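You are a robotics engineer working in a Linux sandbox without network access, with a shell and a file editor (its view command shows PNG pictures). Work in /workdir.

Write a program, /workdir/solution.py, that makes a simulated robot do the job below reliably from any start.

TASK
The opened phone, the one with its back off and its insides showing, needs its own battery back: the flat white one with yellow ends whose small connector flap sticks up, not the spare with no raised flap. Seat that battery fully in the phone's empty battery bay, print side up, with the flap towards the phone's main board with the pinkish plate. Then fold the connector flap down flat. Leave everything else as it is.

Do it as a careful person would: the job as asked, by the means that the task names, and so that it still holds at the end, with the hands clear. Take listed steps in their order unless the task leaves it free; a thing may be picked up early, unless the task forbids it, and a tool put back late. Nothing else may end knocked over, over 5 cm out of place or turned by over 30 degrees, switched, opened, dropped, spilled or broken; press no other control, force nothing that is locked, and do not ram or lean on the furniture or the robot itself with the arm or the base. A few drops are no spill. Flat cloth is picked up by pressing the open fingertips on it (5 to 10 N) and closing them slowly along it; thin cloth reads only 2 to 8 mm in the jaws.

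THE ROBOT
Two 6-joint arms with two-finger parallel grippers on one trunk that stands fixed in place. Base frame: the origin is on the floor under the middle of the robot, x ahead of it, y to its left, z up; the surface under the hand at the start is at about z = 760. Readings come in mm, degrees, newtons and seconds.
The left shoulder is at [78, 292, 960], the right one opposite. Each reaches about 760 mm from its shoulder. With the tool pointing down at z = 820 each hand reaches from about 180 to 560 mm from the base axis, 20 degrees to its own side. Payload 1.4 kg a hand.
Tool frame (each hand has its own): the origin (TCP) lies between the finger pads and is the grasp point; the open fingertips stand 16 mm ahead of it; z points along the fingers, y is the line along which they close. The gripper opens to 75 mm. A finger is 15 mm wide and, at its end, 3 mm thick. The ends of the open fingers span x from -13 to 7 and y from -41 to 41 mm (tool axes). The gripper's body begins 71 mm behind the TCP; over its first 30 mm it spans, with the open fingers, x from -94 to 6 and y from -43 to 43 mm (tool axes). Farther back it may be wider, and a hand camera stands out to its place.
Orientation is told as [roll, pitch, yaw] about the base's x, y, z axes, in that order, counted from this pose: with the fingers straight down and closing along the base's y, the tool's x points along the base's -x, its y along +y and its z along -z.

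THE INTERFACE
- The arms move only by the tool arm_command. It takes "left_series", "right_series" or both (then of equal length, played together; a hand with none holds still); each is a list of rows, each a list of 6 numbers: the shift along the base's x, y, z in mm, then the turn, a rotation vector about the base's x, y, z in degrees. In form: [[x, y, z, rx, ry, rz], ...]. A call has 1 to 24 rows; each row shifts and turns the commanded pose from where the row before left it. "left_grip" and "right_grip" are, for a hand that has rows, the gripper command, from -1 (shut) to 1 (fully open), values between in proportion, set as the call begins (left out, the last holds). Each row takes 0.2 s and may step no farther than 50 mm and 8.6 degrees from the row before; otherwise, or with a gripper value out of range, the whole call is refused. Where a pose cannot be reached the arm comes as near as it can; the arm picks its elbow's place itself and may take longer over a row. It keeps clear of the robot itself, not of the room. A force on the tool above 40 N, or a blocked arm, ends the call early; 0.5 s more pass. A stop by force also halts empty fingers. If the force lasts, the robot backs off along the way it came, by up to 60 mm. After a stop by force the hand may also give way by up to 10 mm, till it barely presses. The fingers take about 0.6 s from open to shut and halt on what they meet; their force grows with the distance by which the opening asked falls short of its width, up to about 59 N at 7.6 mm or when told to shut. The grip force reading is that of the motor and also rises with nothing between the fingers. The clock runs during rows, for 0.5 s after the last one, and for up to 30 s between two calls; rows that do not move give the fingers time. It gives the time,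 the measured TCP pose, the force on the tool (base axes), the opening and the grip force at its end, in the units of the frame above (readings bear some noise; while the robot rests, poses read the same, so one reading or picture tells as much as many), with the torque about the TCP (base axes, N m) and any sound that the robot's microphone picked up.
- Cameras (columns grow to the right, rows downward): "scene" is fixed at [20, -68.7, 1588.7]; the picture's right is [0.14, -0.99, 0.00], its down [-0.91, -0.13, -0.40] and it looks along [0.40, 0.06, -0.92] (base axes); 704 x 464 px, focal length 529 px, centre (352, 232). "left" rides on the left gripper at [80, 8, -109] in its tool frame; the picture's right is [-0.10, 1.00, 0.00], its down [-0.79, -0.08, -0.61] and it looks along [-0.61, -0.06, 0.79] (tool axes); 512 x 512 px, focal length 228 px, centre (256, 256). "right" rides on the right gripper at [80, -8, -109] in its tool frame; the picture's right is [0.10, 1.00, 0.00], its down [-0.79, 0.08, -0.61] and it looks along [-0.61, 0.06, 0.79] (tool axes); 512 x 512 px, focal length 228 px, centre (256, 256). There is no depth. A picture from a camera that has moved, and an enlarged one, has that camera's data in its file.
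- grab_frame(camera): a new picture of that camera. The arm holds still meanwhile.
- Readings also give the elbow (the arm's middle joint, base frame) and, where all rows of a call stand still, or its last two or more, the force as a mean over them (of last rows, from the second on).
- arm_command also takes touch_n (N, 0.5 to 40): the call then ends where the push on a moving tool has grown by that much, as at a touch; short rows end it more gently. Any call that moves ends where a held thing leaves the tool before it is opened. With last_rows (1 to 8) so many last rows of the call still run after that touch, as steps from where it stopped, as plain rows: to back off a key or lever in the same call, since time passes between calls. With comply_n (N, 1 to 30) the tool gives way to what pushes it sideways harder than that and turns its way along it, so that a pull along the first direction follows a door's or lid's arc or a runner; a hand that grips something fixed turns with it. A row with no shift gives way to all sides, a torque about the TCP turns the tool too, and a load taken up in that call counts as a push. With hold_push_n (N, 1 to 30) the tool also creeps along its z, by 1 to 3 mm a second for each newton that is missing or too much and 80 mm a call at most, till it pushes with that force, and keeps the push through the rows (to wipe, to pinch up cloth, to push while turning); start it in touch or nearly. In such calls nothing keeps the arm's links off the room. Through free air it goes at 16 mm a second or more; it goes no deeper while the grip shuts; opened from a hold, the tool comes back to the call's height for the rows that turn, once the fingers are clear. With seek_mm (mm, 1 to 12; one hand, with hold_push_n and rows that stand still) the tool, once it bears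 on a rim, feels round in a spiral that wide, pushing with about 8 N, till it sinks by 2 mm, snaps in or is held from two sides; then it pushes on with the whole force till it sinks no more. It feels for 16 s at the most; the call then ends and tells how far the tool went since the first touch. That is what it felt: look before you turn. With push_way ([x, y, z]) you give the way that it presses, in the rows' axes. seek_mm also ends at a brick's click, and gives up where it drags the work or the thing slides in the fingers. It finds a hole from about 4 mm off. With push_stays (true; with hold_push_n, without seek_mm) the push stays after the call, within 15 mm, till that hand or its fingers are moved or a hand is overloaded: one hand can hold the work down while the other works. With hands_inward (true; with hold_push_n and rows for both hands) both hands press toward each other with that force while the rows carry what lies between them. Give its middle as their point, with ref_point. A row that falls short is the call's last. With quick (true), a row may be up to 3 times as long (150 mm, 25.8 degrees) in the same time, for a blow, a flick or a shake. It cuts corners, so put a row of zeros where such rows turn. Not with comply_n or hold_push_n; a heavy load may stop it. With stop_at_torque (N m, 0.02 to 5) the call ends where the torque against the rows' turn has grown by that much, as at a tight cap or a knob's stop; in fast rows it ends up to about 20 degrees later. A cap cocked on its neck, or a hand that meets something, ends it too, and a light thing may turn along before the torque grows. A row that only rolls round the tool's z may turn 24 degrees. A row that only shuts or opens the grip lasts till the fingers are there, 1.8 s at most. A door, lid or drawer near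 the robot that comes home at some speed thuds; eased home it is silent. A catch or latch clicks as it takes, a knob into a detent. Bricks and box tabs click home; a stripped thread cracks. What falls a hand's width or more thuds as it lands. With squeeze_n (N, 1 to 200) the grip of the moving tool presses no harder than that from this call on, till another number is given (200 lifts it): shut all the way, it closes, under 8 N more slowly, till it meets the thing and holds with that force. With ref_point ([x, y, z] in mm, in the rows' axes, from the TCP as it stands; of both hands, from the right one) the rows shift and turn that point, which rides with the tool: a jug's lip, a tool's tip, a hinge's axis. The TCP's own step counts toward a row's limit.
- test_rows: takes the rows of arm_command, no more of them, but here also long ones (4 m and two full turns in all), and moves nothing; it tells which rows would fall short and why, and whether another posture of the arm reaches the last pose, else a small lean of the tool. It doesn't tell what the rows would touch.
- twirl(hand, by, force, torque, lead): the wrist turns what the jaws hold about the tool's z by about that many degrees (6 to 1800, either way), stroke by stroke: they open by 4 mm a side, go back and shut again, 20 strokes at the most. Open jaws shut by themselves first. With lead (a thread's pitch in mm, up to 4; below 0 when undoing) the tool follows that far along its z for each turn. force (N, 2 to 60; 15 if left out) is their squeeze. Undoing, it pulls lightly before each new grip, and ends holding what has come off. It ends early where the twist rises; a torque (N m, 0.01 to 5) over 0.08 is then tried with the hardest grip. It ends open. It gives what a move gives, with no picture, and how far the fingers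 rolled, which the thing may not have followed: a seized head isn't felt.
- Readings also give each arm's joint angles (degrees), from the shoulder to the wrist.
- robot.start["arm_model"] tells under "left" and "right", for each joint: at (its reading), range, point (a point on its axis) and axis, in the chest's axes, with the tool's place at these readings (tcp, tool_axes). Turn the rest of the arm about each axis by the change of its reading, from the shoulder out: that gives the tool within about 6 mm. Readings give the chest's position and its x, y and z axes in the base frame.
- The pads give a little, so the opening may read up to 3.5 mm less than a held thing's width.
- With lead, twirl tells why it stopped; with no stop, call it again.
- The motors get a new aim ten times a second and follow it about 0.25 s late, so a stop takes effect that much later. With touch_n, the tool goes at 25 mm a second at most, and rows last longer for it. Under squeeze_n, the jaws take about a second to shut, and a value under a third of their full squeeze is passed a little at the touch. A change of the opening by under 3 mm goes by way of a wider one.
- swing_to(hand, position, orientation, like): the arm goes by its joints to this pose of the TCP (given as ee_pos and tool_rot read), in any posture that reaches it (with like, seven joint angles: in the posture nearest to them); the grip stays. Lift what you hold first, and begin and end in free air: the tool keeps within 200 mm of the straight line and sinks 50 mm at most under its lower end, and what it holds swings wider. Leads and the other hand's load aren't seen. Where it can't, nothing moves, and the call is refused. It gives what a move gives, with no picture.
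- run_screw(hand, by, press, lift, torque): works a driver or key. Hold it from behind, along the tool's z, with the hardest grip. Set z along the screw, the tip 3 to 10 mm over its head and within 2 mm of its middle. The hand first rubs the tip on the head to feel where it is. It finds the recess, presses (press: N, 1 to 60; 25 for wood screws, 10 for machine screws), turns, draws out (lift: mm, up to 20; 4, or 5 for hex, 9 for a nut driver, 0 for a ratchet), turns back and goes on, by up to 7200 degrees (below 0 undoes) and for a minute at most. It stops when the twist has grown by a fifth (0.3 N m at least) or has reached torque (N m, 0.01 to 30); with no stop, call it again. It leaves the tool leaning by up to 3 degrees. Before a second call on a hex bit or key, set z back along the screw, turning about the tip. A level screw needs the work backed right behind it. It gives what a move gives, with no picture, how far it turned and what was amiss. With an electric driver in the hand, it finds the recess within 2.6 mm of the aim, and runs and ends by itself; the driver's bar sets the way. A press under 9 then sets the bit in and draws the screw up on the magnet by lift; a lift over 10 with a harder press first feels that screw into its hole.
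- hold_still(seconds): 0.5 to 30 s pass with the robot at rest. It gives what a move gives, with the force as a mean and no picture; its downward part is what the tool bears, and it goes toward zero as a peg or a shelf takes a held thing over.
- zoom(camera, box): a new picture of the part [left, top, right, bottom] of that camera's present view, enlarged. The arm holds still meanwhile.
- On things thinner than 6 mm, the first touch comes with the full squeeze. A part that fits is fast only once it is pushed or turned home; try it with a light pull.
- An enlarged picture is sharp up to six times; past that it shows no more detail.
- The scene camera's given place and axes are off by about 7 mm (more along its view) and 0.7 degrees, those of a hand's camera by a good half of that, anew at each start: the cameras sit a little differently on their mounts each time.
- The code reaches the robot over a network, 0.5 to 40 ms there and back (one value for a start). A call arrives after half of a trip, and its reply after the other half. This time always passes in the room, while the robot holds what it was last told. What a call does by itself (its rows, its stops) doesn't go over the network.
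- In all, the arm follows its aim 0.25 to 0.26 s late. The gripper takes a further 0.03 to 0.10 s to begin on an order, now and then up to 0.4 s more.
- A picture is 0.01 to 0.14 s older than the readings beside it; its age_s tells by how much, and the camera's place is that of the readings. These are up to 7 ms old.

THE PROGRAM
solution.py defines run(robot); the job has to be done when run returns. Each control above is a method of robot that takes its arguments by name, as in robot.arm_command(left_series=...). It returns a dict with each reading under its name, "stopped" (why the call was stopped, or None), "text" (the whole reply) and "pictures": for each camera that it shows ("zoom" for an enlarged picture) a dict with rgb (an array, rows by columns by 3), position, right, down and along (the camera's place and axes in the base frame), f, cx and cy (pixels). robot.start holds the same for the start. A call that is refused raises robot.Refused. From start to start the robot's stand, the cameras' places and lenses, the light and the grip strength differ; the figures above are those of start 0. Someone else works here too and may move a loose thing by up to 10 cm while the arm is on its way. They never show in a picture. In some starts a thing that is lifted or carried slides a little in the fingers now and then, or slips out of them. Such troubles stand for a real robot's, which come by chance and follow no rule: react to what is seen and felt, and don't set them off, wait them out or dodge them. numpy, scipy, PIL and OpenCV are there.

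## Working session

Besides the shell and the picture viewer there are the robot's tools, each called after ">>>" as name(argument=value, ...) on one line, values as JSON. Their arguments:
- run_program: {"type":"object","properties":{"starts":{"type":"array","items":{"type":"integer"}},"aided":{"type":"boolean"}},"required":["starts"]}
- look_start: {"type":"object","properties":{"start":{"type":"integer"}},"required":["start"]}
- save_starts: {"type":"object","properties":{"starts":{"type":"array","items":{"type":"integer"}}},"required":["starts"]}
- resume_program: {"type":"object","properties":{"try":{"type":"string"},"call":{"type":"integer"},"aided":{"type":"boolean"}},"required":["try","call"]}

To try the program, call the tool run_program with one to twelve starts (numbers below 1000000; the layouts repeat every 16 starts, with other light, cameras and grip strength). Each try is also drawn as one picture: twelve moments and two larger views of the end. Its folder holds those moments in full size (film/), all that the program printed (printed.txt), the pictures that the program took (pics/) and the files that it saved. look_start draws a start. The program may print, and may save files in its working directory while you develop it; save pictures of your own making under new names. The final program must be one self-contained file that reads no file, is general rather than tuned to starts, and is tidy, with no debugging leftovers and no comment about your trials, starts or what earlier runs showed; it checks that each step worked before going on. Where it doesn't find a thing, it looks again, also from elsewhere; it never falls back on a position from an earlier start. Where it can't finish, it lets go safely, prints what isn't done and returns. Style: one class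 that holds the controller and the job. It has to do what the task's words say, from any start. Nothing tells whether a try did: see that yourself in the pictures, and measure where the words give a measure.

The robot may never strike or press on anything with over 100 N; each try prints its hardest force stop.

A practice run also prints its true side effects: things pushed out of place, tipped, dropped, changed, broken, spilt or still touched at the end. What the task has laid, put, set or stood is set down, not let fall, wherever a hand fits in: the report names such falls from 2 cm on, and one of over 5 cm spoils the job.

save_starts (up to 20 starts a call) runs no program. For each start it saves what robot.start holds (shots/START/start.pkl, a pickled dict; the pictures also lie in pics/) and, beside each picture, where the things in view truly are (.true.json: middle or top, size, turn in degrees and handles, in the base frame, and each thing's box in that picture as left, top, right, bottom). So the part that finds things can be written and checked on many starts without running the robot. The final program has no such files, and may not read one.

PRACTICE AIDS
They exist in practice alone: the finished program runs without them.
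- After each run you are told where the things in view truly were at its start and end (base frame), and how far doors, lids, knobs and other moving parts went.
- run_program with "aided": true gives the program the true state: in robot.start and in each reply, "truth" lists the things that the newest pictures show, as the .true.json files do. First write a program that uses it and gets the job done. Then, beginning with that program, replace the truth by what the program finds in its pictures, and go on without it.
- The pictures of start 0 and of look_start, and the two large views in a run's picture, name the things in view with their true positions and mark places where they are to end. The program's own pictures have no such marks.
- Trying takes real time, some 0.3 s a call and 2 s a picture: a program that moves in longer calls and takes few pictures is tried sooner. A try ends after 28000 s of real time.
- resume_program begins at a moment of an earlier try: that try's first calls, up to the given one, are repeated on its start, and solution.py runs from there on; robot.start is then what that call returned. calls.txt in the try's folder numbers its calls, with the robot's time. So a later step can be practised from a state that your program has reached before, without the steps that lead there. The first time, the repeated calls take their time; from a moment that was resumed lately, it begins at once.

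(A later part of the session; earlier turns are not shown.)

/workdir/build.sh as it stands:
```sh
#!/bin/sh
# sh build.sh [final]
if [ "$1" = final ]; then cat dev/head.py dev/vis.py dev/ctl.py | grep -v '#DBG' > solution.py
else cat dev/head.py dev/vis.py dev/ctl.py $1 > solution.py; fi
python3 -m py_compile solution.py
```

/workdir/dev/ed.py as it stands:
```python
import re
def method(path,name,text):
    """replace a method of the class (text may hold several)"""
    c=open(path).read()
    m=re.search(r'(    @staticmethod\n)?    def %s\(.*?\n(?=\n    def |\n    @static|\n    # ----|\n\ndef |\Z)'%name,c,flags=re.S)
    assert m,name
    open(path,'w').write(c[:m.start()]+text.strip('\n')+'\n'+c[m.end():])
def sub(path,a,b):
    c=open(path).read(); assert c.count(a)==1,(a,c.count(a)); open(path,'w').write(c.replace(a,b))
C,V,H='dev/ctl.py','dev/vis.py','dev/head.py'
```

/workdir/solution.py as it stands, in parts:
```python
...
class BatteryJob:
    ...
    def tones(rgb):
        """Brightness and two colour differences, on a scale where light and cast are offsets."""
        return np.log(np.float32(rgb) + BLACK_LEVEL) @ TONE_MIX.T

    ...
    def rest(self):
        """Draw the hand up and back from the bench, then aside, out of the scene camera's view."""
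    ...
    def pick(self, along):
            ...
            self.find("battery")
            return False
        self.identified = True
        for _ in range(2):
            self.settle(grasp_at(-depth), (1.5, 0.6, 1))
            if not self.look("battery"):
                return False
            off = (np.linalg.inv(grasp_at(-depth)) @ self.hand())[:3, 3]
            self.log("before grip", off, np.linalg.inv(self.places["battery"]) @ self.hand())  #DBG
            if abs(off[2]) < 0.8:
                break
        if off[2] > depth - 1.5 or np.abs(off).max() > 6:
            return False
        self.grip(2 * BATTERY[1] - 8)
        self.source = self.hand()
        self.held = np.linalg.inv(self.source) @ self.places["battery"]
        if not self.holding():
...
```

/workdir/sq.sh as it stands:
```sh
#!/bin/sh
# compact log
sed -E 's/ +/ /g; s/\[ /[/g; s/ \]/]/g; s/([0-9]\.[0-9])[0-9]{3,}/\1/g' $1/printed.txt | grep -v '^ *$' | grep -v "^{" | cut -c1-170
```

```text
    . 126.6 [262.95 -14.1  915.97   0.24   0.28   3.27] lag [-3.  -0.6  4. ] [2.5, 3.2, 0.9] 0.0 38.5 
    . 128.9 [ 260.71 -217.59  988.76    0.52    0.12   -0.17] lag [-0.7 -2.3  1.2] [5.1, 3.4, 2.2] 0.0 38.5 
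.
.
.

start 30: the program ran to its end; ended at 155 s after 153 calls; force stops 0; side effects: none; picture: runs/016_start30/film.png
truly, at the start (base frame, mm): opened phone middle [350.0, 37.0, 766.0], turned -101.0 degrees; glue tube cap middle [323.0, -136.0, 772.0], turned -171.0 degrees; screen glue tube middle [388.0, -125.0, 771.0], turned -171.0 degrees; multimeter hold button middle [371.0, -208.0, 799.0], slid to -0.0 (shut 0.0, open 2.0); dark blue phone middle [503.0, -142.0, 903.0], turned -120.0 degrees; multimeter dial middle [341.0, -225.0, 801.0], turned to 0.0 degrees (shut 0.0, open 225.0); black test probe middle [384.0, -179.0, 769.0], turned 179.0 degrees; red test probe middle [404.0, -158.0, 766.0], turned -160.0 degrees; looped white cable middle [433.0, -56.0, 770.0]; black test lead middle [263.0, -212.0, 787.0]; multimeter middle [347.0, -226.0, 787.0], turned -95.0 degrees; flux tin middle [449.0, -66.0, 768.0], turned -90.0 degrees; screen film middle [351.0, 42.0, 762.0], turned -101.0 degrees; multimeter light button middle [368.0, -247.0, 799.0], slid to -0.0 (shut 0.0, open 2.0); brass nozzle middle [428.0, -168.0, 766.0], turned -134.0 degrees; solder reel middle [425.0, 283.0, 778.0], turned -90.0 degrees
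truly, at the end (base frame, mm): opened phone middle [350.0, 36.0, 766.0], turned -101.0 degrees; battery connector middle [360.0, 77.0, 771.0], turned to -0.2 degrees (shut 0.0, open 70.0); black test lead middle [263.0, -212.0, 787.0]; multimeter dial middle [341.0, -225.0, 801.0], turned to 0.0 degrees (shut 0.0, open 225.0); multimeter hold button middle [371.0, -208.0, 799.0], slid to -0.0 (shut 0.0, open 2.0); multimeter light button middle [368.0, -247.0, 799.0], slid to -0.0 (shut 0.0, open 2.0); multimeter middle [347.0, -226.0, 787.0], turned -95.0 degrees; left mouse button middle [340.0, -285.0, 786.0], turned to -0.0 degrees (shut 0.0, open 1.0); mouse wheel middle [345.0, -295.0, 782.0], turned to 0.0 degrees (shut 0.0, open 360.0); right mouse button middle [342.0, -307.0, 786.0], turned to -0.0 degrees (shut 0.0, open 1.0); computer mouse middle [317.0, -299.0, 777.0], turned -83.0 degrees; glue tube cap middle [323.0, -136.0, 772.0], turned -171.0 degrees; solder reel middle [425.0, 283.0, 778.0], turned -90.0 degrees; black test probe middle [384.0, -179.0, 769.0], turned 179.0 degrees; dark blue phone middle [503.0, -142.0, 903.0], turned -120.0 degrees; red test probe middle [404.0, -158.0, 766.0], turned -160.0 degrees
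truly, parts that move: multimeter hold button slides from 0 (shut) to 2 (open) mm: -0 at the start, -0 to -0 on the way, -0 at the end; multimeter dial turns from 0 (shut) to 225 (open) degrees: 0 at the start, 0 to 0 on the way, 0 at the end; multimeter light button slides from 0 (shut) to 2 (open) mm: -0 at the start, -0 to -0 on the way, -0 at the end; left mouse button turns from 0 (shut) to 1 (open) degrees: -0 at the start, -0 to -0 on the way, -0 at the end; mouse wheel turns from 0 (shut) to 360 (open) degrees: 0 at the start, 0 to 0 on the way, 0 at the end; right mouse button turns from 0 (shut) to 1 (open) degrees: -0 at the start, -0 to -0 on the way, -0 at the end; battery connector turns from 0 (shut) to 70 (open) degrees: 40 at the start, -0.2 to 40 on the way, -0.2 at the end; opened phone power button slides from 0 (shut) to 1 (open) mm: -0 at the start, -0 to -0 on the way, -0 at the end
2, 0.9] 0.0 25.6 
    . 132.4 [359.55  66.55 785.51   0.18  -4.87  78.96] lag [-1.8  2.3 -4. ] [-4.2, -6.3, -0.8] 0.0 25.5 
    . 133.2 [359.88  68.85 783.12   0.47  -5.16  79.01] lag [-1.8  1.5 -4.1] [-3.6, -4.6, 0.7] 0.0 26.0 
    . 134.1 [361.28  70.44 781.22   0.16  -5.55  78.99] lag [-2.9  0.6 -4.7] [2.1, 2.4, -0.9] 0.0 26.2 
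    . 135.0 [360.87  70.96 779.02   0.16  -5.23  78.99] lag [-2.9  0.3 -5. ] [-7.6, -10.0, -0.3] 0.0 25.8 
    . 135.7 [361.05  71.19 778.02   0.28  -5.33  79.07] lag [-3.1  0.5 -6.5] [-4.0, -5.4, 0.7] 0.0 26.4 
    . 136.5 [361.04  71.27 775.22   0.27  -5.24  79.07] lag [-3.3  0.7 -6.2] [-3.3, -5.5, 2.1] 0.0 25.8 
    . 137.2 [361.04  71.37 775.32   0.27  -5.24  79.07] lag [-3.3  0.6 -8.8] [-1.7, -3.4, 2.0] 0.0 25.5 
    . 138.0 [360.94  71.39 774.72   0.28  -5.33  79.07] lag [ -3.2   0.6 -10.7] [-0.8, -0.9, 3.9] 0.0 25.9 
    . 138.7 [360.77  71.56 774.52   0.15  -5.23  79.08] lag [ -3.    0.4 -13. ] [-0.1, 0.0, 4.5] 0.0 25.9 
    . 139.5 [360.87  71.59 774.02   0.16  -5.34  79.08] lag [ -3.1   0.4 -15. ] [2.4, 1.9, 3.9] 0.0 25.9  heard: thud
    . 140.2 [361.27  71.79 773.82   0.16  -5.34  79.08] lag [ -3.5   0.2 -17.3] [2.9, 2.8, 5.2] 0.0 25.8 
    . 141.0 [361.11  71.91 773.62   0.05  -5.44  79.1 ] lag [ -3.3   0.1 -19.6] [2.3, 4.0, 8.1] 0.0 25.8 
    . 141.7 [361.31  71.81 773.52   0.05  -5.44  79.1 ] lag [ -3.5   0.2 -22. ] [1.2, -0.1, 7.2] 0.0 26.3 
  fit battery 3 1.0 [348.65  23.91 771.44   0.14  -0.05  78.98]
pressed True -0.5680972932020723 [-0.36 -0.27  0.55 -0.08 -5.4   0.12]
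    . 144.5 [361.06  69.84 788.42   0.46  -4.76  78.95] lag [0.1 1.8 9.1] [4.9, 6.0, -1.3] 0.0 26.1 
    . 148.3 [349.83  44.26 814.25  -0.29   0.73   4.7 ] lag [ 2.6 -0.9  7.2] [0.3, 0.3, -1.8] 0.0 26.0 
  fit battery 12 1.0 [351.24  22.21 773.6   -0.38  -0.06  78.59]
  flap 0.92 [-4 -2  0  2  4]
in bay [ 0.45 -0.82  0.11 -0.53  0.15  0.96] [0.92 0.7 ] [ 0.52 -0.08  0.29 -0.3 ]
  fit battery 3 1.0 [351.23  22.2  773.59  -0.4   -0.1   78.61]
  fit phone 3 0.99 [351.16  21.97 773.66  -0.28   0.02  77.47]
in bay [ 0.24 -0.01 -0.08 -0.13 -0.13  1.14] [1.04 1.37] [-0.1  -0.24  0.09 -0.05]
The battery is seated and its flap lies flat.
    . 150.2 [346.98  43.11 850.67  -0.8    1.33   4.81] lag [2.7 1.  9.3] [0.2, -1.0, -1.2] 0.0 25.7 
    . 151.8 [261.96  42.24 914.14  -0.11   0.26   2.92] lag [-2.   0.8  5.9] [2.9, 4.0, 0.3] 0.0 25.9 
    . 154.5 [ 259.46 -217.14  986.53    0.17   -0.11   -0.  ] lag [ 0.6 -2.8  3.5] [4.9, 3.3, 2.8] 0.0 25.8 
.
.
.

start 33: the program ran to its end; ended at 170 s after 176 calls; force stops 0; side effects: none; picture: runs/016_start33/film.png
truly, at the start (base frame, mm): opened phone middle [300.0, 37.0, 766.0], turned -101.0 degrees; battery connector middle [493.0, 25.0, 788.0], turned to 40.0 degrees (shut 0.0, open 70.0); dark blue phone middle [453.0, -142.0, 903.0], turned -120.0 degrees; screen glue tube middle [338.0, -125.0, 771.0], turned -171.0 degrees; glue tube cap middle [273.0, -136.0, 772.0], turned -171.0 degrees; multimeter hold button middle [321.0, -208.0, 799.0], slid to -0.0 (shut 0.0, open 2.0); looped white cable middle [383.0, -56.0, 770.0]; red test probe middle [354.0, -158.0, 766.0], turned -160.0 degrees; flux tin middle [399.0, -66.0, 768.0], turned -90.0 degrees; black test probe middle [334.0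, -179.0, 769.0], turned 179.0 degrees; phone stand middle [456.0, -144.0, 835.0], turned -120.0 degrees; multimeter dial middle [291.0, -225.0, 801.0], turned to 0.0 degrees (shut 0.0, open 225.0); brass nozzle middle [378.0, -168.0, 766.0], turned -134.0 degrees; red needle pick middle [435.0, -73.0, 765.0], turned -147.0 degrees; multimeter middle [298.0, -225.0, 787.0], turned -95.0 degrees; multimeter light button middle [318.0, -247.0, 799.0], slid to -0.0 (shut 0.0, open 2.0)
truly, at the end (base frame, mm): opened phone middle [300.0, 37.0, 766.0], turned -101.0 degrees; battery connector middle [309.0, 77.0, 771.0], turned to -0.1 degrees (shut 0.0, open 70.0); multimeter dial middle [291.0, -225.0, 801.0], turned to 0.0 degrees (shut 0.0, open 225.0); multimeter hold button middle [321.0, -208.0, 799.0], slid to -0.0 (shut 0.0, open 2.0); multimeter light button middle [318.0, -247.0, 799.0], slid to -0.0 (shut 0.0, open 2.0); black test lead middle [213.0, -212.0, 787.0]; multimeter middle [298.0, -225.0, 787.0], turned -95.0 degrees; dark blue phone middle [453.0, -142.0, 903.0], turned -120.0 degrees; left mouse button middle [290.0, -285.0, 786.0], turned to -0.0 degrees (shut 0.0, open 1.0); solder reel middle [374.0, 283.0, 778.0], turned -90.0 degrees; mouse wheel middle [295.0, -295.0, 782.0], turned to 0.0 degrees (shut 0.0, open 360.0); right mouse button middle [292.0, -307.0, 786.0], turned to -0.0 degrees (shut 0.0, open 1.0); black test probe middle [334.0, -179.0, 769.0], turned 179.0 degrees; computer mouse middle [267.0, -299.0, 777.0], turned -83.0 degrees; glue tube cap middle [273.0, -136.0, 772.0], turned -171.0 degrees; red test probe middle [354.0, -158.0, 766.0], turned -160.0 degrees
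truly, parts that move: battery connector turns from 0 (shut) to 70 (open) degrees: 40 at the start, -0.1 to 40 on the way, -0.1 at the end; multimeter hold button slides from 0 (shut) to 2 (open) mm: -0 at the start, -0 to -0 on the way, -0 at the end; multimeter dial turns from 0 (shut) to 225 (open) degrees: 0 at the start, 0 to 0 on the way, 0 at the end; multimeter light button slides from 0 (shut) to 2 (open) mm: -0 at the start, -0 to -0 on the way, -0 at the end; left mouse button turns from 0 (shut) to 1 (open) degrees: -0 at the start, -0 to -0 on the way, -0 at the end; mouse wheel turns from 0 (shut) to 360 (open) degrees: 0 at the start, 0 to 0 on the way, 0 at the end; right mouse button turns from 0 (shut) to 1 (open) degrees: -0 at the start, -0 to -0 on the way, -0 at the end; opened phone volume button slides from 0 (shut) to 1 (open) mm: -0 at the start, -0 to -0 on the way, -0 at the end
 0.3 -3.1] [-6.0, -9.8, 0.3] 0.8 0.0 
    . 148.4 [308.75  72.65 787.12  -0.39   0.45  78.92] lag [-2.1  0.1 -4.2] [-1.5, -2.1, -0.1] 0.8 0.0 
    . 149.2 [308.85  73.4  786.61  -0.4    0.28  78.6 ] lag [-2.4  0.2 -6.2] [-0.5, -1.5, 0.5] 0.8 0.0 
    . 150.1 [307.6   73.25 781.51   0.12   0.56  78.63] lag [-1.5  0.8 -3.6] [-3.6, -5.3, 1.8] 0.8 0.1 
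    . 150.8 [307.57  74.15 779.51   0.23   0.57  78.61] lag [-0.8  1.5 -4.1] [-3.2, -5.9, 0.5] 0.8 0.1 
    . 151.5 [308.82  75.43 777.81   0.12   0.27  78.7 ] lag [-1.3  1.7 -4.9] [-4.7, -6.7, 1.5] 0.8 0.1 
    . 152.3 [308.8   77.29 776.11  -0.18   0.36  78.81] lag [-1.1  0.7 -5.7] [3.5, 3.8, 0.8] 0.8 0.3 
    . 153.0 [308.89  77.19 775.61  -0.18   0.36  78.81] lag [-1.2  0.8 -7.7] [0.5, -2.1, 3.1] 0.8 0.1 
    . 153.7 [308.8   77.09 775.51  -0.18   0.36  78.81] lag [ -1.1   0.9 -10.1] [-1.2, -1.8, 2.7] 0.8 0.1 
    . 154.4 [308.8   77.09 775.41  -0.18   0.36  78.81] lag [ -1.1   0.9 -12.5] [-1.1, -1.9, 4.2] 0.8 0.1 
    . 155.2 [308.8   77.29 774.31  -0.18   0.36  78.81] lag [ -1.1   0.7 -13.9] [-0.6, -2.3, 5.5] 0.8 0.1  heard: thud
    . 155.9 [308.72  77.38 774.11  -0.29   0.35  78.81] lag [ -1.    0.6 -16.2] [1.9, 2.1, 6.7] 0.8 0.0 
    . 156.6 [308.72  77.28 774.01  -0.29   0.35  78.81] lag [ -1.    0.7 -18.6] [2.3, 2.3, 7.0] 0.8 0.1 
    . 157.4 [308.72  77.38 773.91  -0.29   0.35  78.81] lag [ -1.    0.6 -21. ] [2.0, 3.4, 7.4] 0.8 0.0 
  fit battery 3 1.0 [296.03  29.97 772.4   -0.26   0.34  78.85]
pressed True -0.6597458876198061 [-0.84 -0.29  0.29 -0.02  0.01 -0.04]
    . 160.1 [307.01  73.75 788.63   0.21   1.67  78.82] lag [1.5 3.3 9.3] [0.2, 0.2, -2.0] 0.8 0.0 
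    . 163.6 [297.27  49.26 817.31  -0.99   0.41   4.3 ] lag [2.3 0.5 5. ] [2.8, 5.1, -1.2] 0.8 0.1 
  fit battery 12 1.0 [300.36  28.24 771.83  -0.17   0.39  78.56]
  flap 0.93 [-2  0  2  4  6]
in bay [ 0.95 -1.64 -1.13 -0.11  0.31  1.71] [ 0.02 -0.69] [-0.83 -0.95 -1.3  -1.42]
  fit battery 3 1.0 [300.36  28.26 771.82  -0.18   0.35  78.57]
  fit phone 3 0.97 [300.29  28.04 771.96   0.     0.45  76.63]
in bay [ 0.23 -0.02 -0.14 -0.19 -0.1   1.95] [0.62 0.76] [-0.1  -0.32  0.04 -0.17]
The battery is seated and its flap lies flat.
    . 165.6 [295.11  46.68 850.82  -1.6    1.04   4.4 ] lag [2.  2.4 9.2] [-1.2, -1.6, -1.9] 0.8 0.0 
    . 166.7 [262.35  46.55 913.8   -0.4    0.07   2.29] lag [-2.4  0.   6.2] [3.1, 2.9, 0.5] 0.8 0.0 
    . 169.6 [ 262.6  -219.75  988.9    -0.11   -0.11    0.  ] lag [-2.6 -0.3  1.1] [1.1, 2.5, 1.0] 0.8 0.0 
.
.
.
```

```bash
cd /workdir && for s in 26 27 28 29 32 35 30 33; do echo "== $s" $(sh sq.sh runs/016_start$s | grep -o -E "INJECT.*|LIE.*|left the|snap|pressed \w+" | tr '\n' ' '); done; sh build.sh final; wc solution.py; python3 -m pyflakes solution.py 2>&1 | head; grep -n -i -E "DBG|log\(|trace|pickle|open\(|start [0-9]" solution.py; awk 'length>110' solution.py | wc -l; tail -42 solution.py
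```

```text
== 26 LIE elsewhere INJECT [2, -3, -3] LIE rim LIE in snap pressed True pressed True
== 27 LIE elsewhere INJECT [-15, 0, 1] LIE rim LIE in snap pressed True pressed True
== 28 LIE elsewhere INJECT [-1, -4, -2] LIE rim LIE rim LIE in snap pressed True pressed True
== 29 LIE elsewhere INJECT [-8, 1, 2] LIE rim LIE in snap pressed True pressed True
== 32 LIE elsewhere INJECT [-2, -3, -3] LIE rim LIE in snap pressed True pressed True
== 35 LIE elsewhere INJECT [2, -3, -3] LIE rim LIE in snap pressed True pressed True
== 30 LIE elsewhere INJECT [2, 3, 3] LIE rim LIE in snap pressed True pressed True
== 33 LIE elsewhere INJECT [-2, -3, 3] LIE rim LIE rim LIE in snap pressed True pressed True
  878  5259 44712 solution.py
python3.13: No module named pyflakes
173:        return np.log(np.float32(rgb) + BLACK_LEVEL) @ TONE_MIX.T
1
            nudges = 0
            if self.pick((0, 0, -18, 18)[misses % 4]):
                misses = 0
                self.lay_in()
            else:
                misses += 1
            self.let_go()
        raise RuntimeError("the battery would not go into the bay")

    def fold_flap(self):
        """Press the flap down, and see from the side whether it stays flat."""
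        for attempt, depth in enumerate((16, 20, 24, 24)):
            self.press(np.add(HINGE, (6, 0, 1)), 0.4, depth)
            sides = [self.places["battery"] @ self.pose((20, 0, 50), (0, 0, turn)) for turn in (-75, 75)]
            self.travel(self.within_reach(max(sides, key=lambda T: T[0, 0])))
            if self.look("battery", reach=12):
                angles = self.flap_angles(self.seen, self.places["battery"])
                if angles.size > 0 and angles.mean() < FLAT + attempt:
                    return
            self.visit("battery", 55)
        raise RuntimeError("the flap would not stay flat")

    def work(self):
        undone = "the battery is not seated and its flap is not folded down"
        try:
            self.prepare()
            self.seat_battery()
            undone = "the flap is not folded down"
            self.fold_flap()
            undone = "the battery may not be seated"
            if self.how_it_lies() != "in":
                raise RuntimeError("the last look did not show the battery flat in the bay")
            print("The battery is seated and its flap lies flat.")
        except (RuntimeError, ValueError, cv2.error, self.robot.Refused) as trouble:
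            print(f"Not done: {undone} ({trouble}).")
            self.let_go()
        self.rest()



def run(robot):
    BatteryJob(robot).work()
```

```bash
cd /workdir && python3 - <<'EOF'
import sys,re,glob; sys.path.insert(0,'dev')
import numpy as np
from ed import *
sub(C,'''        self.rest()

    def log(''','''        self.rest()
  #DBG
    def log(''')
for f in sorted(glob.glob('runs/01[0-6]*/printed.txt')):
    prev=None
    for l in open(f):
        if l.startswith('before grip'): prev=None
        if l.startswith('held'):
            v=np.array([float(x) for x in re.findall(r'-?\d+\.?\d*',l)])
            if prev is not None and np.abs(v-prev).max()>0.8: print(f,prev,v)
            prev=v
EOF
sh build.sh final; awk 'length>110' solution.py
python3 - <<'EOF'
import ast,re
s=open('/workdir/solution.py').read(); t=ast.parse(s)
names=[n.id for st in t.body if isinstance(st,ast.Assign) for tg in st.targets for n in ast.walk(tg) if isinstance(n,ast.Name)]
names+=[f.name for c in t.body if isinstance(c,ast.ClassDef) for f in c.body if isinstance(f,ast.FunctionDef)]
print([n for n in names if len(re.findall(r'\b%s\b'%n,s))<2])
EOF
grep -n "#" solution.py | cut -c1-150
```

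```text
                match = cv2.matchTemplate(tones[i:i + n + 2 * r, j:j + n + 2 * r], patch, cv2.TM_CCOEFF_NORMED)
['__init__']
11:# The phone's frame lies in the middle of the bay, level with its side rails; x points to the
12:# main board. A part is (x0, x1, y0, y1, z, colour, its sharp sides: w = x0, e = x1, s = y0, n = y1).
47:BAY = np.array([45.9, 34.0])  # half its length and width
49:# The battery's frame lies in the middle of its printed face; x points to the flap.
57:BATTERY = np.array([44.0, 31.75])  # half its length and width
59:# The flap's frame lies on its hinge; x points to the plug at its end.
67:# The lettering on the label: a one-bit PNG in steps of 0.25 mm from PRINT_CORNER.
89:# The hand's frame lies between the ends of its fingers; z runs up them, x away from the camera.
93:# A finger, with y counted from its pad: lines (from, to, outward) of its outline, and its hull.
104:LEAST_QUALITY = {"phone": 0.68, "battery": 0.55}  # the share of a model's marks that must fit
110:CARRY_HEIGHT = 25.0  # of the battery's underside over the phone
111:FLAT, RAISED = 2.5, 12.0  # flap angles
112:SQUEEZE, MAX_PUSH = 25.0, 22.0  # N
113:MAX_LAG = np.array([10, 10, 12, 3, 3, 3])  # how far the aim may lie beyond the goal
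114:BEARING_LAG = 10.5  # an aim this far under the hand means that the fingers bear on something
128:        self.skew = np.zeros(3)  # turns the hand's orientation as read into the true one
131:        self.seen = None  # the picture in which they were last measured
132:        self.spares = []  # where batteries with no raised flap lie
134:        self.held = None  # the battery's pose in the hand
135:        self.source = None  # the hand's pose as it took the battery
138:    # ---- geometry ----
168:    # ---- pictures and models ----
245:    # ---- fitting a model to a picture ----
265:        profile = profile / profile.mean(1, keepdims=True) @ TONE_MIX.T  # linear, so blur shifts no edge
372:    # ---- looking ----
511:    # ---- the arm ----
531:        low[3] += 22  # a stretched elbow steers poorly
559:                self.aim = self.tcp()  # the robot goes on from where it has got to
620:    # ---- the job ----
682:        # Where the battery rests on the phone or lies aslant, the fingertips stay over its underside.
782:        self.grip((40, 0)[axis])  # at an end, the fingers straddle the flap
```

```bash
cd /workdir && python3 - <<'EOF'
import sys; sys.path.insert(0,'dev')
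from ed import *
if 'window = tones' not in open(V).read():
    sub(V,'''                match = cv2.matchTemplate(tones[i:i + n + 2 * r, j:j + n + 2 * r], patch, cv2.TM_CCOEFF_NORMED)
''','''                window = tones[i:i + n + 2 * r, j:j + n + 2 * r]
                match = cv2.matchTemplate(window, patch, cv2.TM_CCOEFF_NORMED)
''')
EOF
sh build.sh final; grep -c -E "DBG|Faulty|pickle" solution.py; grep -n "^class \|^def \|^import \|^from " solution.py; tail -6 solution.py; md5sum solution.py; ls runs | tail -3
```

```text
0
5:import base64
7:import cv2
8:import numpy as np
9:from scipy.spatial.transform import Rotation
117:class BatteryJob:
877:def run(robot):
            self.let_go()
        self.rest()


def run(robot):
    BatteryJob(robot).work()
55b610f0f2dcdac3e210782893536490  solution.py
016_start32
016_start33
016_start35
```

>>> run_program(starts=[100,211,322,433,544,655,766,877,988,1094,1209,1322])

```text
start 100: the program ran to its end; ended at 162 s after 159 calls; force stops 0; side effects: none; picture: runs/017_start100/film.png
truly, at the start (base frame, mm): opened phone middle [300.0, 37.0, 766.0], turned -101.0 degrees; battery connector middle [493.0, 25.0, 788.0], turned to 40.0 degrees (shut 0.0, open 70.0); dark blue phone middle [453.0, -142.0, 903.0], turned -120.0 degrees; multimeter hold button middle [321.0, -208.0, 799.0], slid to -0.0 (shut 0.0, open 2.0); screen glue tube middle [338.0, -125.0, 771.0], turned -171.0 degrees; glue tube cap middle [273.0, -136.0, 772.0], turned -171.0 degrees; black test probe middle [334.0, -179.0, 769.0], turned 179.0 degrees; multimeter dial middle [291.0, -225.0, 801.0], turned to 0.0 degrees (shut 0.0, open 225.0); red test probe middle [354.0, -158.0, 766.0], turned -160.0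 degrees; looped white cable middle [383.0, -56.0, 770.0]; phone stand middle [456.0, -144.0, 835.0], turned -120.0 degrees; brass nozzle middle [378.0, -168.0, 766.0], turned -134.0 degrees; flux tin middle [399.0, -66.0, 768.0], turned -90.0 degrees; multimeter light button middle [318.0, -247.0, 799.0], slid to -0.0 (shut 0.0, open 2.0); multimeter middle [298.0, -225.0, 787.0], turned -95.0 degrees; red tape liner middle [465.0, 134.0, 762.0], turned -160.0 degrees
truly, at the end (base frame, mm): opened phone middle [300.0, 37.0, 766.0], turned -101.0 degrees; battery connector middle [311.0, 77.0, 771.0], turned to -0.2 degrees (shut 0.0, open 70.0); multimeter dial middle [291.0, -225.0, 801.0], turned to 0.0 degrees (shut 0.0, open 225.0); multimeter hold button middle [321.0, -208.0, 799.0], slid to -0.0 (shut 0.0, open 2.0); multimeter light button middle [318.0, -247.0, 799.0], slid to -0.0 (shut 0.0, open 2.0); black test lead middle [213.0, -212.0, 787.0]; multimeter middle [298.0, -225.0, 787.0], turned -95.0 degrees; dark blue phone middle [453.0, -142.0, 903.0], turned -120.0 degrees; left mouse button middle [290.0, -285.0, 786.0], turned to -0.0 degrees (shut 0.0, open 1.0); solder reel middle [374.0, 283.0, 778.0], turned -90.0 degrees; mouse wheel middle [295.0, -295.0, 782.0], turned to 0.0 degrees (shut 0.0, open 360.0); right mouse button middle [292.0, -307.0, 786.0], turned to -0.0 degrees (shut 0.0, open 1.0); black test probe middle [334.0, -179.0, 769.0], turned 179.0 degrees; computer mouse middle [267.0, -299.0, 777.0], turned -83.0 degrees; glue tube cap middle [273.0, -136.0, 772.0], turned -171.0 degrees; red test probe middle [354.0, -158.0, 766.0], turned -160.0 degrees
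truly, parts that move: battery connector turns from 0 (shut) to 70 (open) degrees: 40 at the start, -0.2 to 40 on the way, -0.2 at the end; multimeter hold button slides from 0 (shut) to 2 (open) mm: -0 at the start, -0 to -0 on the way, -0 at the end; multimeter dial turns from 0 (shut) to 225 (open) degrees: 0 at the start, 0 to 0 on the way, 0 at the end; multimeter light button slides from 0 (shut) to 2 (open) mm: -0 at the start, -0 to -0 on the way, -0 at the end; left mouse button turns from 0 (shut) to 1 (open) degrees: -0 at the start, -0 to -0 on the way, -0 at the end; mouse wheel turns from 0 (shut) to 360 (open) degrees: 0 at the start, 0 to 0 on the way, 0 at the end; right mouse button turns from 0 (shut) to 1 (open) degrees: -0 at the start, -0 to -0 on the way, -0 at the end; opened phone volume button slides from 0 (shut) to 1 (open) mm: -0 at the start, -0 to -0 on the way, -0 at the end
The battery is seated and its flap lies flat.

start 211: the program ran to its end; ended at 100 s after 95 calls; force stops 0; side effects: none; picture: runs/017_start211/film.png
truly, at the start (base frame, mm): opened phone middle [300.0, -13.0, 766.0], turned -101.0 degrees; battery connector middle [493.0, -25.0, 788.0], turned to 40.0 degrees (shut 0.0, open 70.0); dark blue phone middle [453.0, -192.0, 903.0], turned -120.0 degrees; phone stand middle [456.0, -194.0, 835.0], turned -120.0 degrees; multimeter hold button middle [321.0, -258.0, 799.0], slid to -0.0 (shut 0.0, open 2.0); screen glue tube middle [338.0, -175.0, 771.0], turned -171.0 degrees; looped white cable middle [383.0, -106.0, 770.0]; red test probe middle [354.0, -208.0, 766.0], turned -160.0 degrees; flux tin middle [399.0, -116.0, 768.0], turned -90.0 degrees; solder reel middle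 [375.0, 233.0, 778.0], turned -90.0 degrees; brass nozzle middle [378.0, -218.0, 766.0], turned -134.0 degrees; black test probe middle [334.0, -229.0, 769.0], turned 179.0 degrees; glue tube cap middle [273.0, -186.0, 772.0], turned -171.0 degrees; multimeter dial middle [291.0, -275.0, 801.0], turned to 0.0 degrees (shut 0.0, open 225.0); red needle pick middle [435.0, -123.0, 765.0], turned -147.0 degrees; sleeved phone display middle [464.0, 207.0, 782.0], turned -147.0 degrees
truly, at the end (base frame, mm): opened phone middle [300.0, -13.0, 766.0], turned -101.0 degrees; battery connector middle [311.0, 27.0, 771.0], turned to 0.0 degrees (shut 0.0, open 70.0); multimeter dial middle [291.0, -275.0, 801.0], turned to 0.0 degrees (shut 0.0, open 225.0); dark blue phone middle [453.0, -192.0, 903.0], turned -120.0 degrees; multimeter hold button middle [321.0, -258.0, 799.0], slid to -0.0 (shut 0.0, open 2.0); black test lead middle [213.0, -262.0, 787.0]; multimeter light button middle [318.0, -297.0, 799.0], slid to -0.0 (shut 0.0, open 2.0); glue tube cap middle [273.0, -186.0, 772.0], turned -171.0 degrees; multimeter middle [297.0, -276.0, 787.0], turned -95.0 degrees; solder reel middle [375.0, 233.0, 778.0], turned -90.0 degrees; black test probe middle [334.0, -229.0, 769.0], turned 179.0 degrees; screen glue tube middle [338.0, -175.0, 771.0], turned -171.0 degrees; red test probe middle [354.0, -208.0, 766.0], turned -160.0 degrees; left mouse button middle [290.0, -335.0, 786.0], turned to -0.0 degrees (shut 0.0, open 1.0); steel shim middle [407.0, 267.0, 761.0], turned -89.0 degrees; mouse wheel middle [295.0, -345.0, 782.0], turned to 0.0 degrees (shut 0.0, open 360.0)
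truly, parts that move: battery connector turns from 0 (shut) to 70 (open) degrees: 40 at the start, 0 to 40 on the way, 0 at the end; multimeter hold button slides from 0 (shut) to 2 (open) mm: -0 at the start, -0 to -0 on the way, -0 at the end; multimeter dial turns from 0 (shut) to 225 (open) degrees: 0 at the start, 0 to 0 on the way, 0 at the end; multimeter light button slides from 0 (shut) to 2 (open) mm: -0 at the start, -0 to -0 on the way, -0 at the end; left mouse button turns from 0 (shut) to 1 (open) degrees: -0 at the start, -0 to -0 on the way, -0 at the end; mouse wheel turns from 0 (shut) to 360 (open) degrees: 0 at the start, 0 to 0 on the way, 0 at the end; opened phone volume button slides from 0 (shut) to 1 (open) mm: -0 at the start, -0 to -0 on the way, -0 at the end; opened phone power button slides from 0 (shut) to 1 (open) mm: -0 at the start, -0 to -0 on the way, -0 at the end
The battery is seated and its flap lies flat.

start 322: the program ran to its end; ended at 105 s after 100 calls; force stops 0; side effects: none; picture: runs/017_start322/film.png
truly, at the start (base frame, mm): opened phone middle [350.0, 37.0, 766.0], turned -101.0 degrees; battery connector middle [543.0, 25.0, 788.0], turned to 40.0 degrees (shut 0.0, open 70.0); glue tube cap middle [323.0, -136.0, 772.0], turned -171.0 degrees; dark blue phone middle [503.0, -142.0, 903.0], turned -120.0 degrees; solder reel middle [425.0, 283.0, 778.0], turned -90.0 degrees; multimeter hold button middle [371.0, -208.0, 799.0], slid to -0.0 (shut 0.0, open 2.0); multimeter dial middle [341.0, -225.0, 801.0], turned to 0.0 degrees (shut 0.0, open 225.0); screen glue tube middle [388.0, -125.0, 771.0], turned -171.0 degrees; opened phone volume button middle [320.0, 81.0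, 766.0], slid to -0.0 (shut 0.0, open 1.0); black test lead middle [263.0, -212.0, 787.0]; black test probe middle [384.0, -179.0, 769.0], turned 179.0 degrees; red test probe middle [404.0, -158.0, 766.0], turned -160.0 degrees; multimeter middle [347.0, -226.0, 787.0], turned -95.0 degrees; multimeter light button middle [368.0, -247.0, 799.0], slid to -0.0 (shut 0.0, open 2.0); looped white cable middle [433.0, -56.0, 770.0]; brass nozzle middle [428.0, -168.0, 766.0], turned -134.0 degrees
truly, at the end (base frame, mm): opened phone middle [350.0, 37.0, 766.0], turned -101.0 degrees; battery connector middle [361.0, 76.0, 771.0], turned to -0.3 degrees (shut 0.0, open 70.0); black test lead middle [263.0, -212.0, 787.0]; multimeter dial middle [341.0, -225.0, 801.0], turned to 0.0 degrees (shut 0.0, open 225.0); multimeter light button middle [368.0, -247.0, 799.0], slid to -0.0 (shut 0.0, open 2.0); multimeter hold button middle [371.0, -208.0, 799.0], slid to -0.0 (shut 0.0, open 2.0); left mouse button middle [340.0, -285.0, 786.0], turned to -0.0 degrees (shut 0.0, open 1.0); multimeter middle [347.0, -226.0, 787.0], turned -95.0 degrees; mouse wheel middle [345.0, -295.0, 782.0], turned to 0.0 degrees (shut 0.0, open 360.0); right mouse button middle [342.0, -307.0, 786.0], turned to -0.0 degrees (shut 0.0, open 1.0); computer mouse middle [317.0, -299.0, 777.0], turned -83.0 degrees; solder reel middle [425.0, 283.0, 778.0], turned -90.0 degrees; glue tube cap middle [323.0, -136.0, 772.0], turned -171.0 degrees; black test probe middle [384.0, -179.0, 769.0], turned 179.0 degrees; dark blue phone middle [503.0, -142.0, 903.0], turned -120.0 degrees; red test probe middle [404.0, -158.0, 766.0], turned -160.0 degrees
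truly, parts that move: battery connector turns from 0 (shut) to 70 (open) degrees: 40 at the start, -0.4 to 40 on the way, -0.3 at the end; multimeter hold button slides from 0 (shut) to 2 (open) mm: -0 at the start, -0 to -0 on the way, -0 at the end; multimeter dial turns from 0 (shut) to 225 (open) degrees: 0 at the start, 0 to 0 on the way, 0 at the end; opened phone volume button slides from 0 (shut) to 1 (open) mm: -0 at the start, -0 to -0 on the way, -0 at the end; multimeter light button slides from 0 (shut) to 2 (open) mm: -0 at the start, -0 to -0 on the way, -0 at the end; left mouse button turns from 0 (shut) to 1 (open) degrees: -0 at the start, -0 to -0 on the way, -0 at the end; mouse wheel turns from 0 (shut) to 360 (open) degrees: 0 at the start, 0 to 0 on the way, 0 at the end; right mouse button turns from 0 (shut) to 1 (open) degrees: -0 at the start, -0 to -0 on the way, -0 at the end
The battery is seated and its flap lies flat.

start 433: the program ran to its end; ended at 362 s after 363 calls; force stops 0; side effects: none; picture: runs/017_start433/film.png
truly, at the start (base frame, mm): opened phone middle [300.0, 37.0, 766.0], turned -101.0 degrees; dark blue phone middle [453.0, -142.0, 903.0], turned -120.0 degrees; glue tube cap middle [273.0, -136.0, 772.0], turned -171.0 degrees; solder reel middle [375.0, 283.0, 778.0], turned -90.0 degrees; multimeter hold button middle [321.0, -208.0, 799.0], slid to -0.0 (shut 0.0, open 2.0); multimeter dial middle [291.0, -225.0, 801.0], turned to 0.0 degrees (shut 0.0, open 225.0); screen film middle [301.0, 42.0, 762.0], turned -101.0 degrees; black test lead middle [213.0, -212.0, 787.0]; screen glue tube middle [338.0, -125.0, 771.0], turned -171.0 degrees; red rubber work mat middle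 [339.0, 35.0, 761.0], turned -90.0 degrees; black test probe middle [334.0, -179.0, 769.0], turned 179.0 degrees; red test probe middle [354.0, -158.0, 766.0], turned -160.0 degrees; multimeter light button middle [318.0, -247.0, 799.0], slid to -0.0 (shut 0.0, open 2.0); multimeter middle [297.0, -226.0, 787.0], turned -95.0 degrees; looped white cable middle [383.0, -56.0, 770.0]; red hook probe middle [447.0, 81.0, 768.0], turned -100.0 degrees
truly, at the end (base frame, mm): opened phone middle [300.0, 36.0, 766.0], turned -101.0 degrees; battery connector middle [311.0, 76.0, 771.0], turned to 3.0 degrees (shut 0.0, open 70.0); multimeter dial middle [291.0, -225.0, 801.0], turned to 0.0 degrees (shut 0.0, open 225.0); multimeter hold button middle [321.0, -208.0, 799.0], slid to -0.0 (shut 0.0, open 2.0); multimeter light button middle [318.0, -247.0, 799.0], slid to -0.0 (shut 0.0, open 2.0); black test lead middle [213.0, -212.0, 787.0]; multimeter middle [297.0, -226.0, 787.0], turned -95.0 degrees; dark blue phone middle [453.0, -142.0, 903.0], turned -120.0 degrees; solder reel middle [375.0, 283.0, 778.0], turned -90.0 degrees; left mouse button middle [290.0, -285.0, 786.0], turned to -0.0 degrees (shut 0.0, open 1.0); mouse wheel middle [295.0, -295.0, 782.0], turned to 0.0 degrees (shut 0.0, open 360.0); right mouse button middle [292.0, -307.0, 786.0], turned to -0.0 degrees (shut 0.0, open 1.0); black test probe middle [334.0, -179.0, 769.0], turned 179.0 degrees; computer mouse middle [267.0, -299.0, 777.0], turned -83.0 degrees; glue tube cap middle [273.0, -136.0, 772.0], turned -171.0 degrees; red test probe middle [354.0, -158.0, 766.0], turned -160.0 degrees
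truly, parts that move: multimeter hold button slides from 0 (shut) to 2 (open) mm: -0 at the start, -0 to -0 on the way, -0 at the end; multimeter dial turns from 0 (shut) to 225 (open) degrees: 0 at the start, 0 to 0 on the way, 0 at the end; multimeter light button slides from 0 (shut) to 2 (open) mm: -0 at the start, -0 to -0 on the way, -0 at the end; left mouse button turns from 0 (shut) to 1 (open) degrees: -0 at the start, -0 to -0 on the way, -0 at the end; mouse wheel turns from 0 (shut) to 360 (open) degrees: 0 at the start, 0 to 0 on the way, 0 at the end; right mouse button turns from 0 (shut) to 1 (open) degrees: -0 at the start, -0 to -0 on the way, -0 at the end; battery connector turns from 0 (shut) to 70 (open) degrees: 40 at the start, 3 to 40 on the way, 3 at the end; opened phone power button slides from 0 (shut) to 1 (open) mm: -0 at the start, -0 to -0 on the way, -0 at the end
The battery is seated and its flap lies flat.

start 544: the program ran to its end; ended at 105 s after 103 calls; force stops 0; side effects: none; picture: runs/017_start544/film.png
truly, at the start (base frame, mm): opened phone middle [300.0, -13.0, 766.0], turned -101.0 degrees; dark blue phone middle [453.0, -192.0, 903.0], turned -120.0 degrees; opened phone volume button middle [270.0, 31.0, 766.0], slid to -0.0 (shut 0.0, open 1.0); multimeter hold button middle [321.0, -258.0, 799.0], slid to -0.0 (shut 0.0, open 2.0); glue tube cap middle [273.0, -186.0, 772.0], turned -171.0 degrees; solder reel middle [375.0, 233.0, 778.0], turned -90.0 degrees; screen glue tube middle [338.0, -175.0, 771.0], turned -171.0 degrees; screen film middle [301.0, -8.0, 762.0], turned -101.0 degrees; red rubber work mat middle [339.0, -15.0, 761.0], turned -90.0 degrees; multimeter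 dial middle [291.0, -275.0, 801.0], turned to 0.0 degrees (shut 0.0, open 225.0); black test probe middle [334.0, -229.0, 769.0], turned 179.0 degrees; red test probe middle [354.0, -208.0, 766.0], turned -160.0 degrees; looped white cable middle [383.0, -106.0, 770.0]; red hook probe middle [447.0, 31.0, 768.0], turned -100.0 degrees; red tape liner middle [465.0, 84.0, 762.0], turned -160.0 degrees; phone stand middle [456.0, -194.0, 835.0], turned -120.0 degrees
truly, at the end (base frame, mm): opened phone middle [300.0, -13.0, 766.0], turned -101.0 degrees; battery connector middle [311.0, 27.0, 771.0], turned to -0.0 degrees (shut 0.0, open 70.0); multimeter dial middle [291.0, -275.0, 801.0], turned to 0.0 degrees (shut 0.0, open 225.0); dark blue phone middle [453.0, -192.0, 903.0], turned -120.0 degrees; multimeter hold button middle [321.0, -258.0, 799.0], slid to -0.0 (shut 0.0, open 2.0); multimeter light button middle [318.0, -297.0, 799.0], slid to -0.0 (shut 0.0, open 2.0); black test lead middle [213.0, -262.0, 787.0]; multimeter middle [297.0, -276.0, 787.0], turned -95.0 degrees; solder reel middle [375.0, 233.0, 778.0], turned -90.0 degrees; glue tube cap middle [273.0, -186.0, 772.0], turned -171.0 degrees; black test probe middle [334.0, -229.0, 769.0], turned 179.0 degrees; left mouse button middle [290.0, -335.0, 786.0], turned to -0.0 degrees (shut 0.0, open 1.0); screen glue tube middle [338.0, -175.0, 771.0], turned -171.0 degrees; red test probe middle [354.0, -208.0, 766.0], turned -160.0 degrees; mouse wheel middle [295.0, -345.0, 782.0], turned to 0.0 degrees (shut 0.0, open 360.0); right mouse button middle [292.0, -357.0, 786.0], turned to -0.0 degrees (shut 0.0, open 1.0)
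truly, parts that move: opened phone volume button slides from 0 (shut) to 1 (open) mm: -0 at the start, -0 to -0 on the way, -0 at the end; multimeter hold button slides from 0 (shut) to 2 (open) mm: -0 at the start, -0 to -0 on the way, -0 at the end; multimeter dial turns from 0 (shut) to 225 (open) degrees: 0 at the start, 0 to 0 on the way, 0 at the end; multimeter light button slides from 0 (shut) to 2 (open) mm: -0 at the start, -0 to -0 on the way, -0 at the end; left mouse button turns from 0 (shut) to 1 (open) degrees: -0 at the start, -0 to -0 on the way, -0 at the end; mouse wheel turns from 0 (shut) to 360 (open) degrees: 0 at the start, 0 to 0 on the way, 0 at the end; right mouse button turns from 0 (shut) to 1 (open) degrees: -0 at the start, -0 to -0 on the way, -0 at the end; battery connector turns from 0 (shut) to 70 (open) degrees: 40 at the start, 0 to 40 on the way, -0 at the end
The battery is seated and its flap lies flat.

start 655: the program ran to its end; ended at 102 s after 91 calls; force stops 0; side effects: none; picture: runs/017_start655/film.png
truly, at the start (base frame, mm): opened phone middle [350.0, 37.0, 766.0], turned -101.0 degrees; battery connector middle [543.0, 25.0, 788.0], turned to 40.0 degrees (shut 0.0, open 70.0); dark blue phone middle [503.0, -142.0, 903.0], turned -120.0 degrees; multimeter hold button middle [371.0, -208.0, 799.0], slid to -0.0 (shut 0.0, open 2.0); multimeter dial middle [341.0, -225.0, 801.0], turned to 0.0 degrees (shut 0.0, open 225.0); black test probe middle [384.0, -179.0, 769.0], turned 179.0 degrees; multimeter light button middle [368.0, -247.0, 799.0], slid to -0.0 (shut 0.0, open 2.0); glue tube cap middle [323.0, -136.0, 772.0], turned -171.0 degrees; screen glue tube middle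 [388.0, -125.0, 771.0], turned -171.0 degrees; red test probe middle [404.0, -158.0, 766.0], turned -160.0 degrees; multimeter middle [347.0, -226.0, 787.0], turned -95.0 degrees; brass nozzle middle [428.0, -168.0, 766.0], turned -134.0 degrees; phone stand middle [506.0, -144.0, 835.0], turned -120.0 degrees; black test lead middle [263.0, -212.0, 787.0]; yellow jumper wire spool middle [455.0, -192.0, 769.0], turned -90.0 degrees; looped white cable middle [433.0, -56.0, 770.0]
truly, at the end (base frame, mm): opened phone middle [350.0, 37.0, 766.0], turned -101.0 degrees; battery connector middle [361.0, 77.0, 771.0], turned to -0.2 degrees (shut 0.0, open 70.0); black test lead middle [263.0, -212.0, 787.0]; multimeter dial middle [341.0, -225.0, 801.0], turned to 0.0 degrees (shut 0.0, open 225.0); multimeter light button middle [368.0, -247.0, 799.0], slid to -0.0 (shut 0.0, open 2.0); multimeter hold button middle [371.0, -208.0, 799.0], slid to -0.0 (shut 0.0, open 2.0); left mouse button middle [340.0, -285.0, 786.0], turned to -0.0 degrees (shut 0.0, open 1.0); multimeter middle [347.0, -226.0, 787.0], turned -95.0 degrees; mouse wheel middle [345.0, -295.0, 782.0], turned to 0.0 degrees (shut 0.0, open 360.0); right mouse button middle [342.0, -307.0, 786.0], turned to -0.0 degrees (shut 0.0, open 1.0); computer mouse middle [317.0, -299.0, 777.0], turned -83.0 degrees; solder reel middle [425.0, 283.0, 778.0], turned -90.0 degrees; glue tube cap middle [323.0, -136.0, 772.0], turned -171.0 degrees; black test probe middle [384.0, -179.0, 769.0], turned 179.0 degrees; dark blue phone middle [503.0, -142.0, 903.0], turned -120.0 degrees; red test probe middle [404.0, -158.0, 766.0], turned -160.0 degrees
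truly, parts that move: battery connector turns from 0 (shut) to 70 (open) degrees: 40 at the start, -0.2 to 40 on the way, -0.2 at the end; multimeter hold button slides from 0 (shut) to 2 (open) mm: -0 at the start, -0 to -0 on the way, -0 at the end; multimeter dial turns from 0 (shut) to 225 (open) degrees: 0 at the start, 0 to 0 on the way, 0 at the end; multimeter light button slides from 0 (shut) to 2 (open) mm: -0 at the start, -0 to -0 on the way, -0 at the end; left mouse button turns from 0 (shut) to 1 (open) degrees: -0 at the start, -0 to -0 on the way, -0 at the end; mouse wheel turns from 0 (shut) to 360 (open) degrees: 0 at the start, 0 to 0 on the way, 0 at the end; right mouse button turns from 0 (shut) to 1 (open) degrees: -0 at the start, -0 to -0 on the way, -0 at the end; opened phone volume button slides from 0 (shut) to 1 (open) mm: -0 at the start, -0 to -0 on the way, -0 at the end
The battery is seated and its flap lies flat.

start 766: the program ran to its end; ended at 177 s after 177 calls; force stops 0; side effects: none; picture: runs/017_start766/film.png
truly, at the start (base frame, mm): opened phone middle [350.0, 37.0, 766.0], turned -101.0 degrees; glue tube cap middle [323.0, -136.0, 772.0], turned -171.0 degrees; multimeter hold button middle [371.0, -208.0, 799.0], slid to -0.0 (shut 0.0, open 2.0); screen glue tube middle [388.0, -125.0, 771.0], turned -171.0 degrees; multimeter dial middle [341.0, -225.0, 801.0], turned to 0.0 degrees (shut 0.0, open 225.0); black test lead middle [263.0, -212.0, 787.0]; opened phone volume button middle [320.0, 81.0, 766.0], slid to -0.0 (shut 0.0, open 1.0); black test probe middle [384.0, -179.0, 769.0], turned 179.0 degrees; dark blue phone middle [503.0, -142.0, 903.0], turned -120.0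 degrees; red test probe middle [404.0, -158.0, 766.0], turned -160.0 degrees; multimeter middle [348.0, -225.0, 787.0], turned -95.0 degrees; multimeter light button middle [368.0, -247.0, 799.0], slid to -0.0 (shut 0.0, open 2.0); looped white cable middle [433.0, -56.0, 770.0]; screen film middle [351.0, 42.0, 762.0], turned -101.0 degrees; solder reel middle [424.0, 283.0, 778.0], turned -90.0 degrees; red rubber work mat middle [389.0, 35.0, 761.0], turned -90.0 degrees
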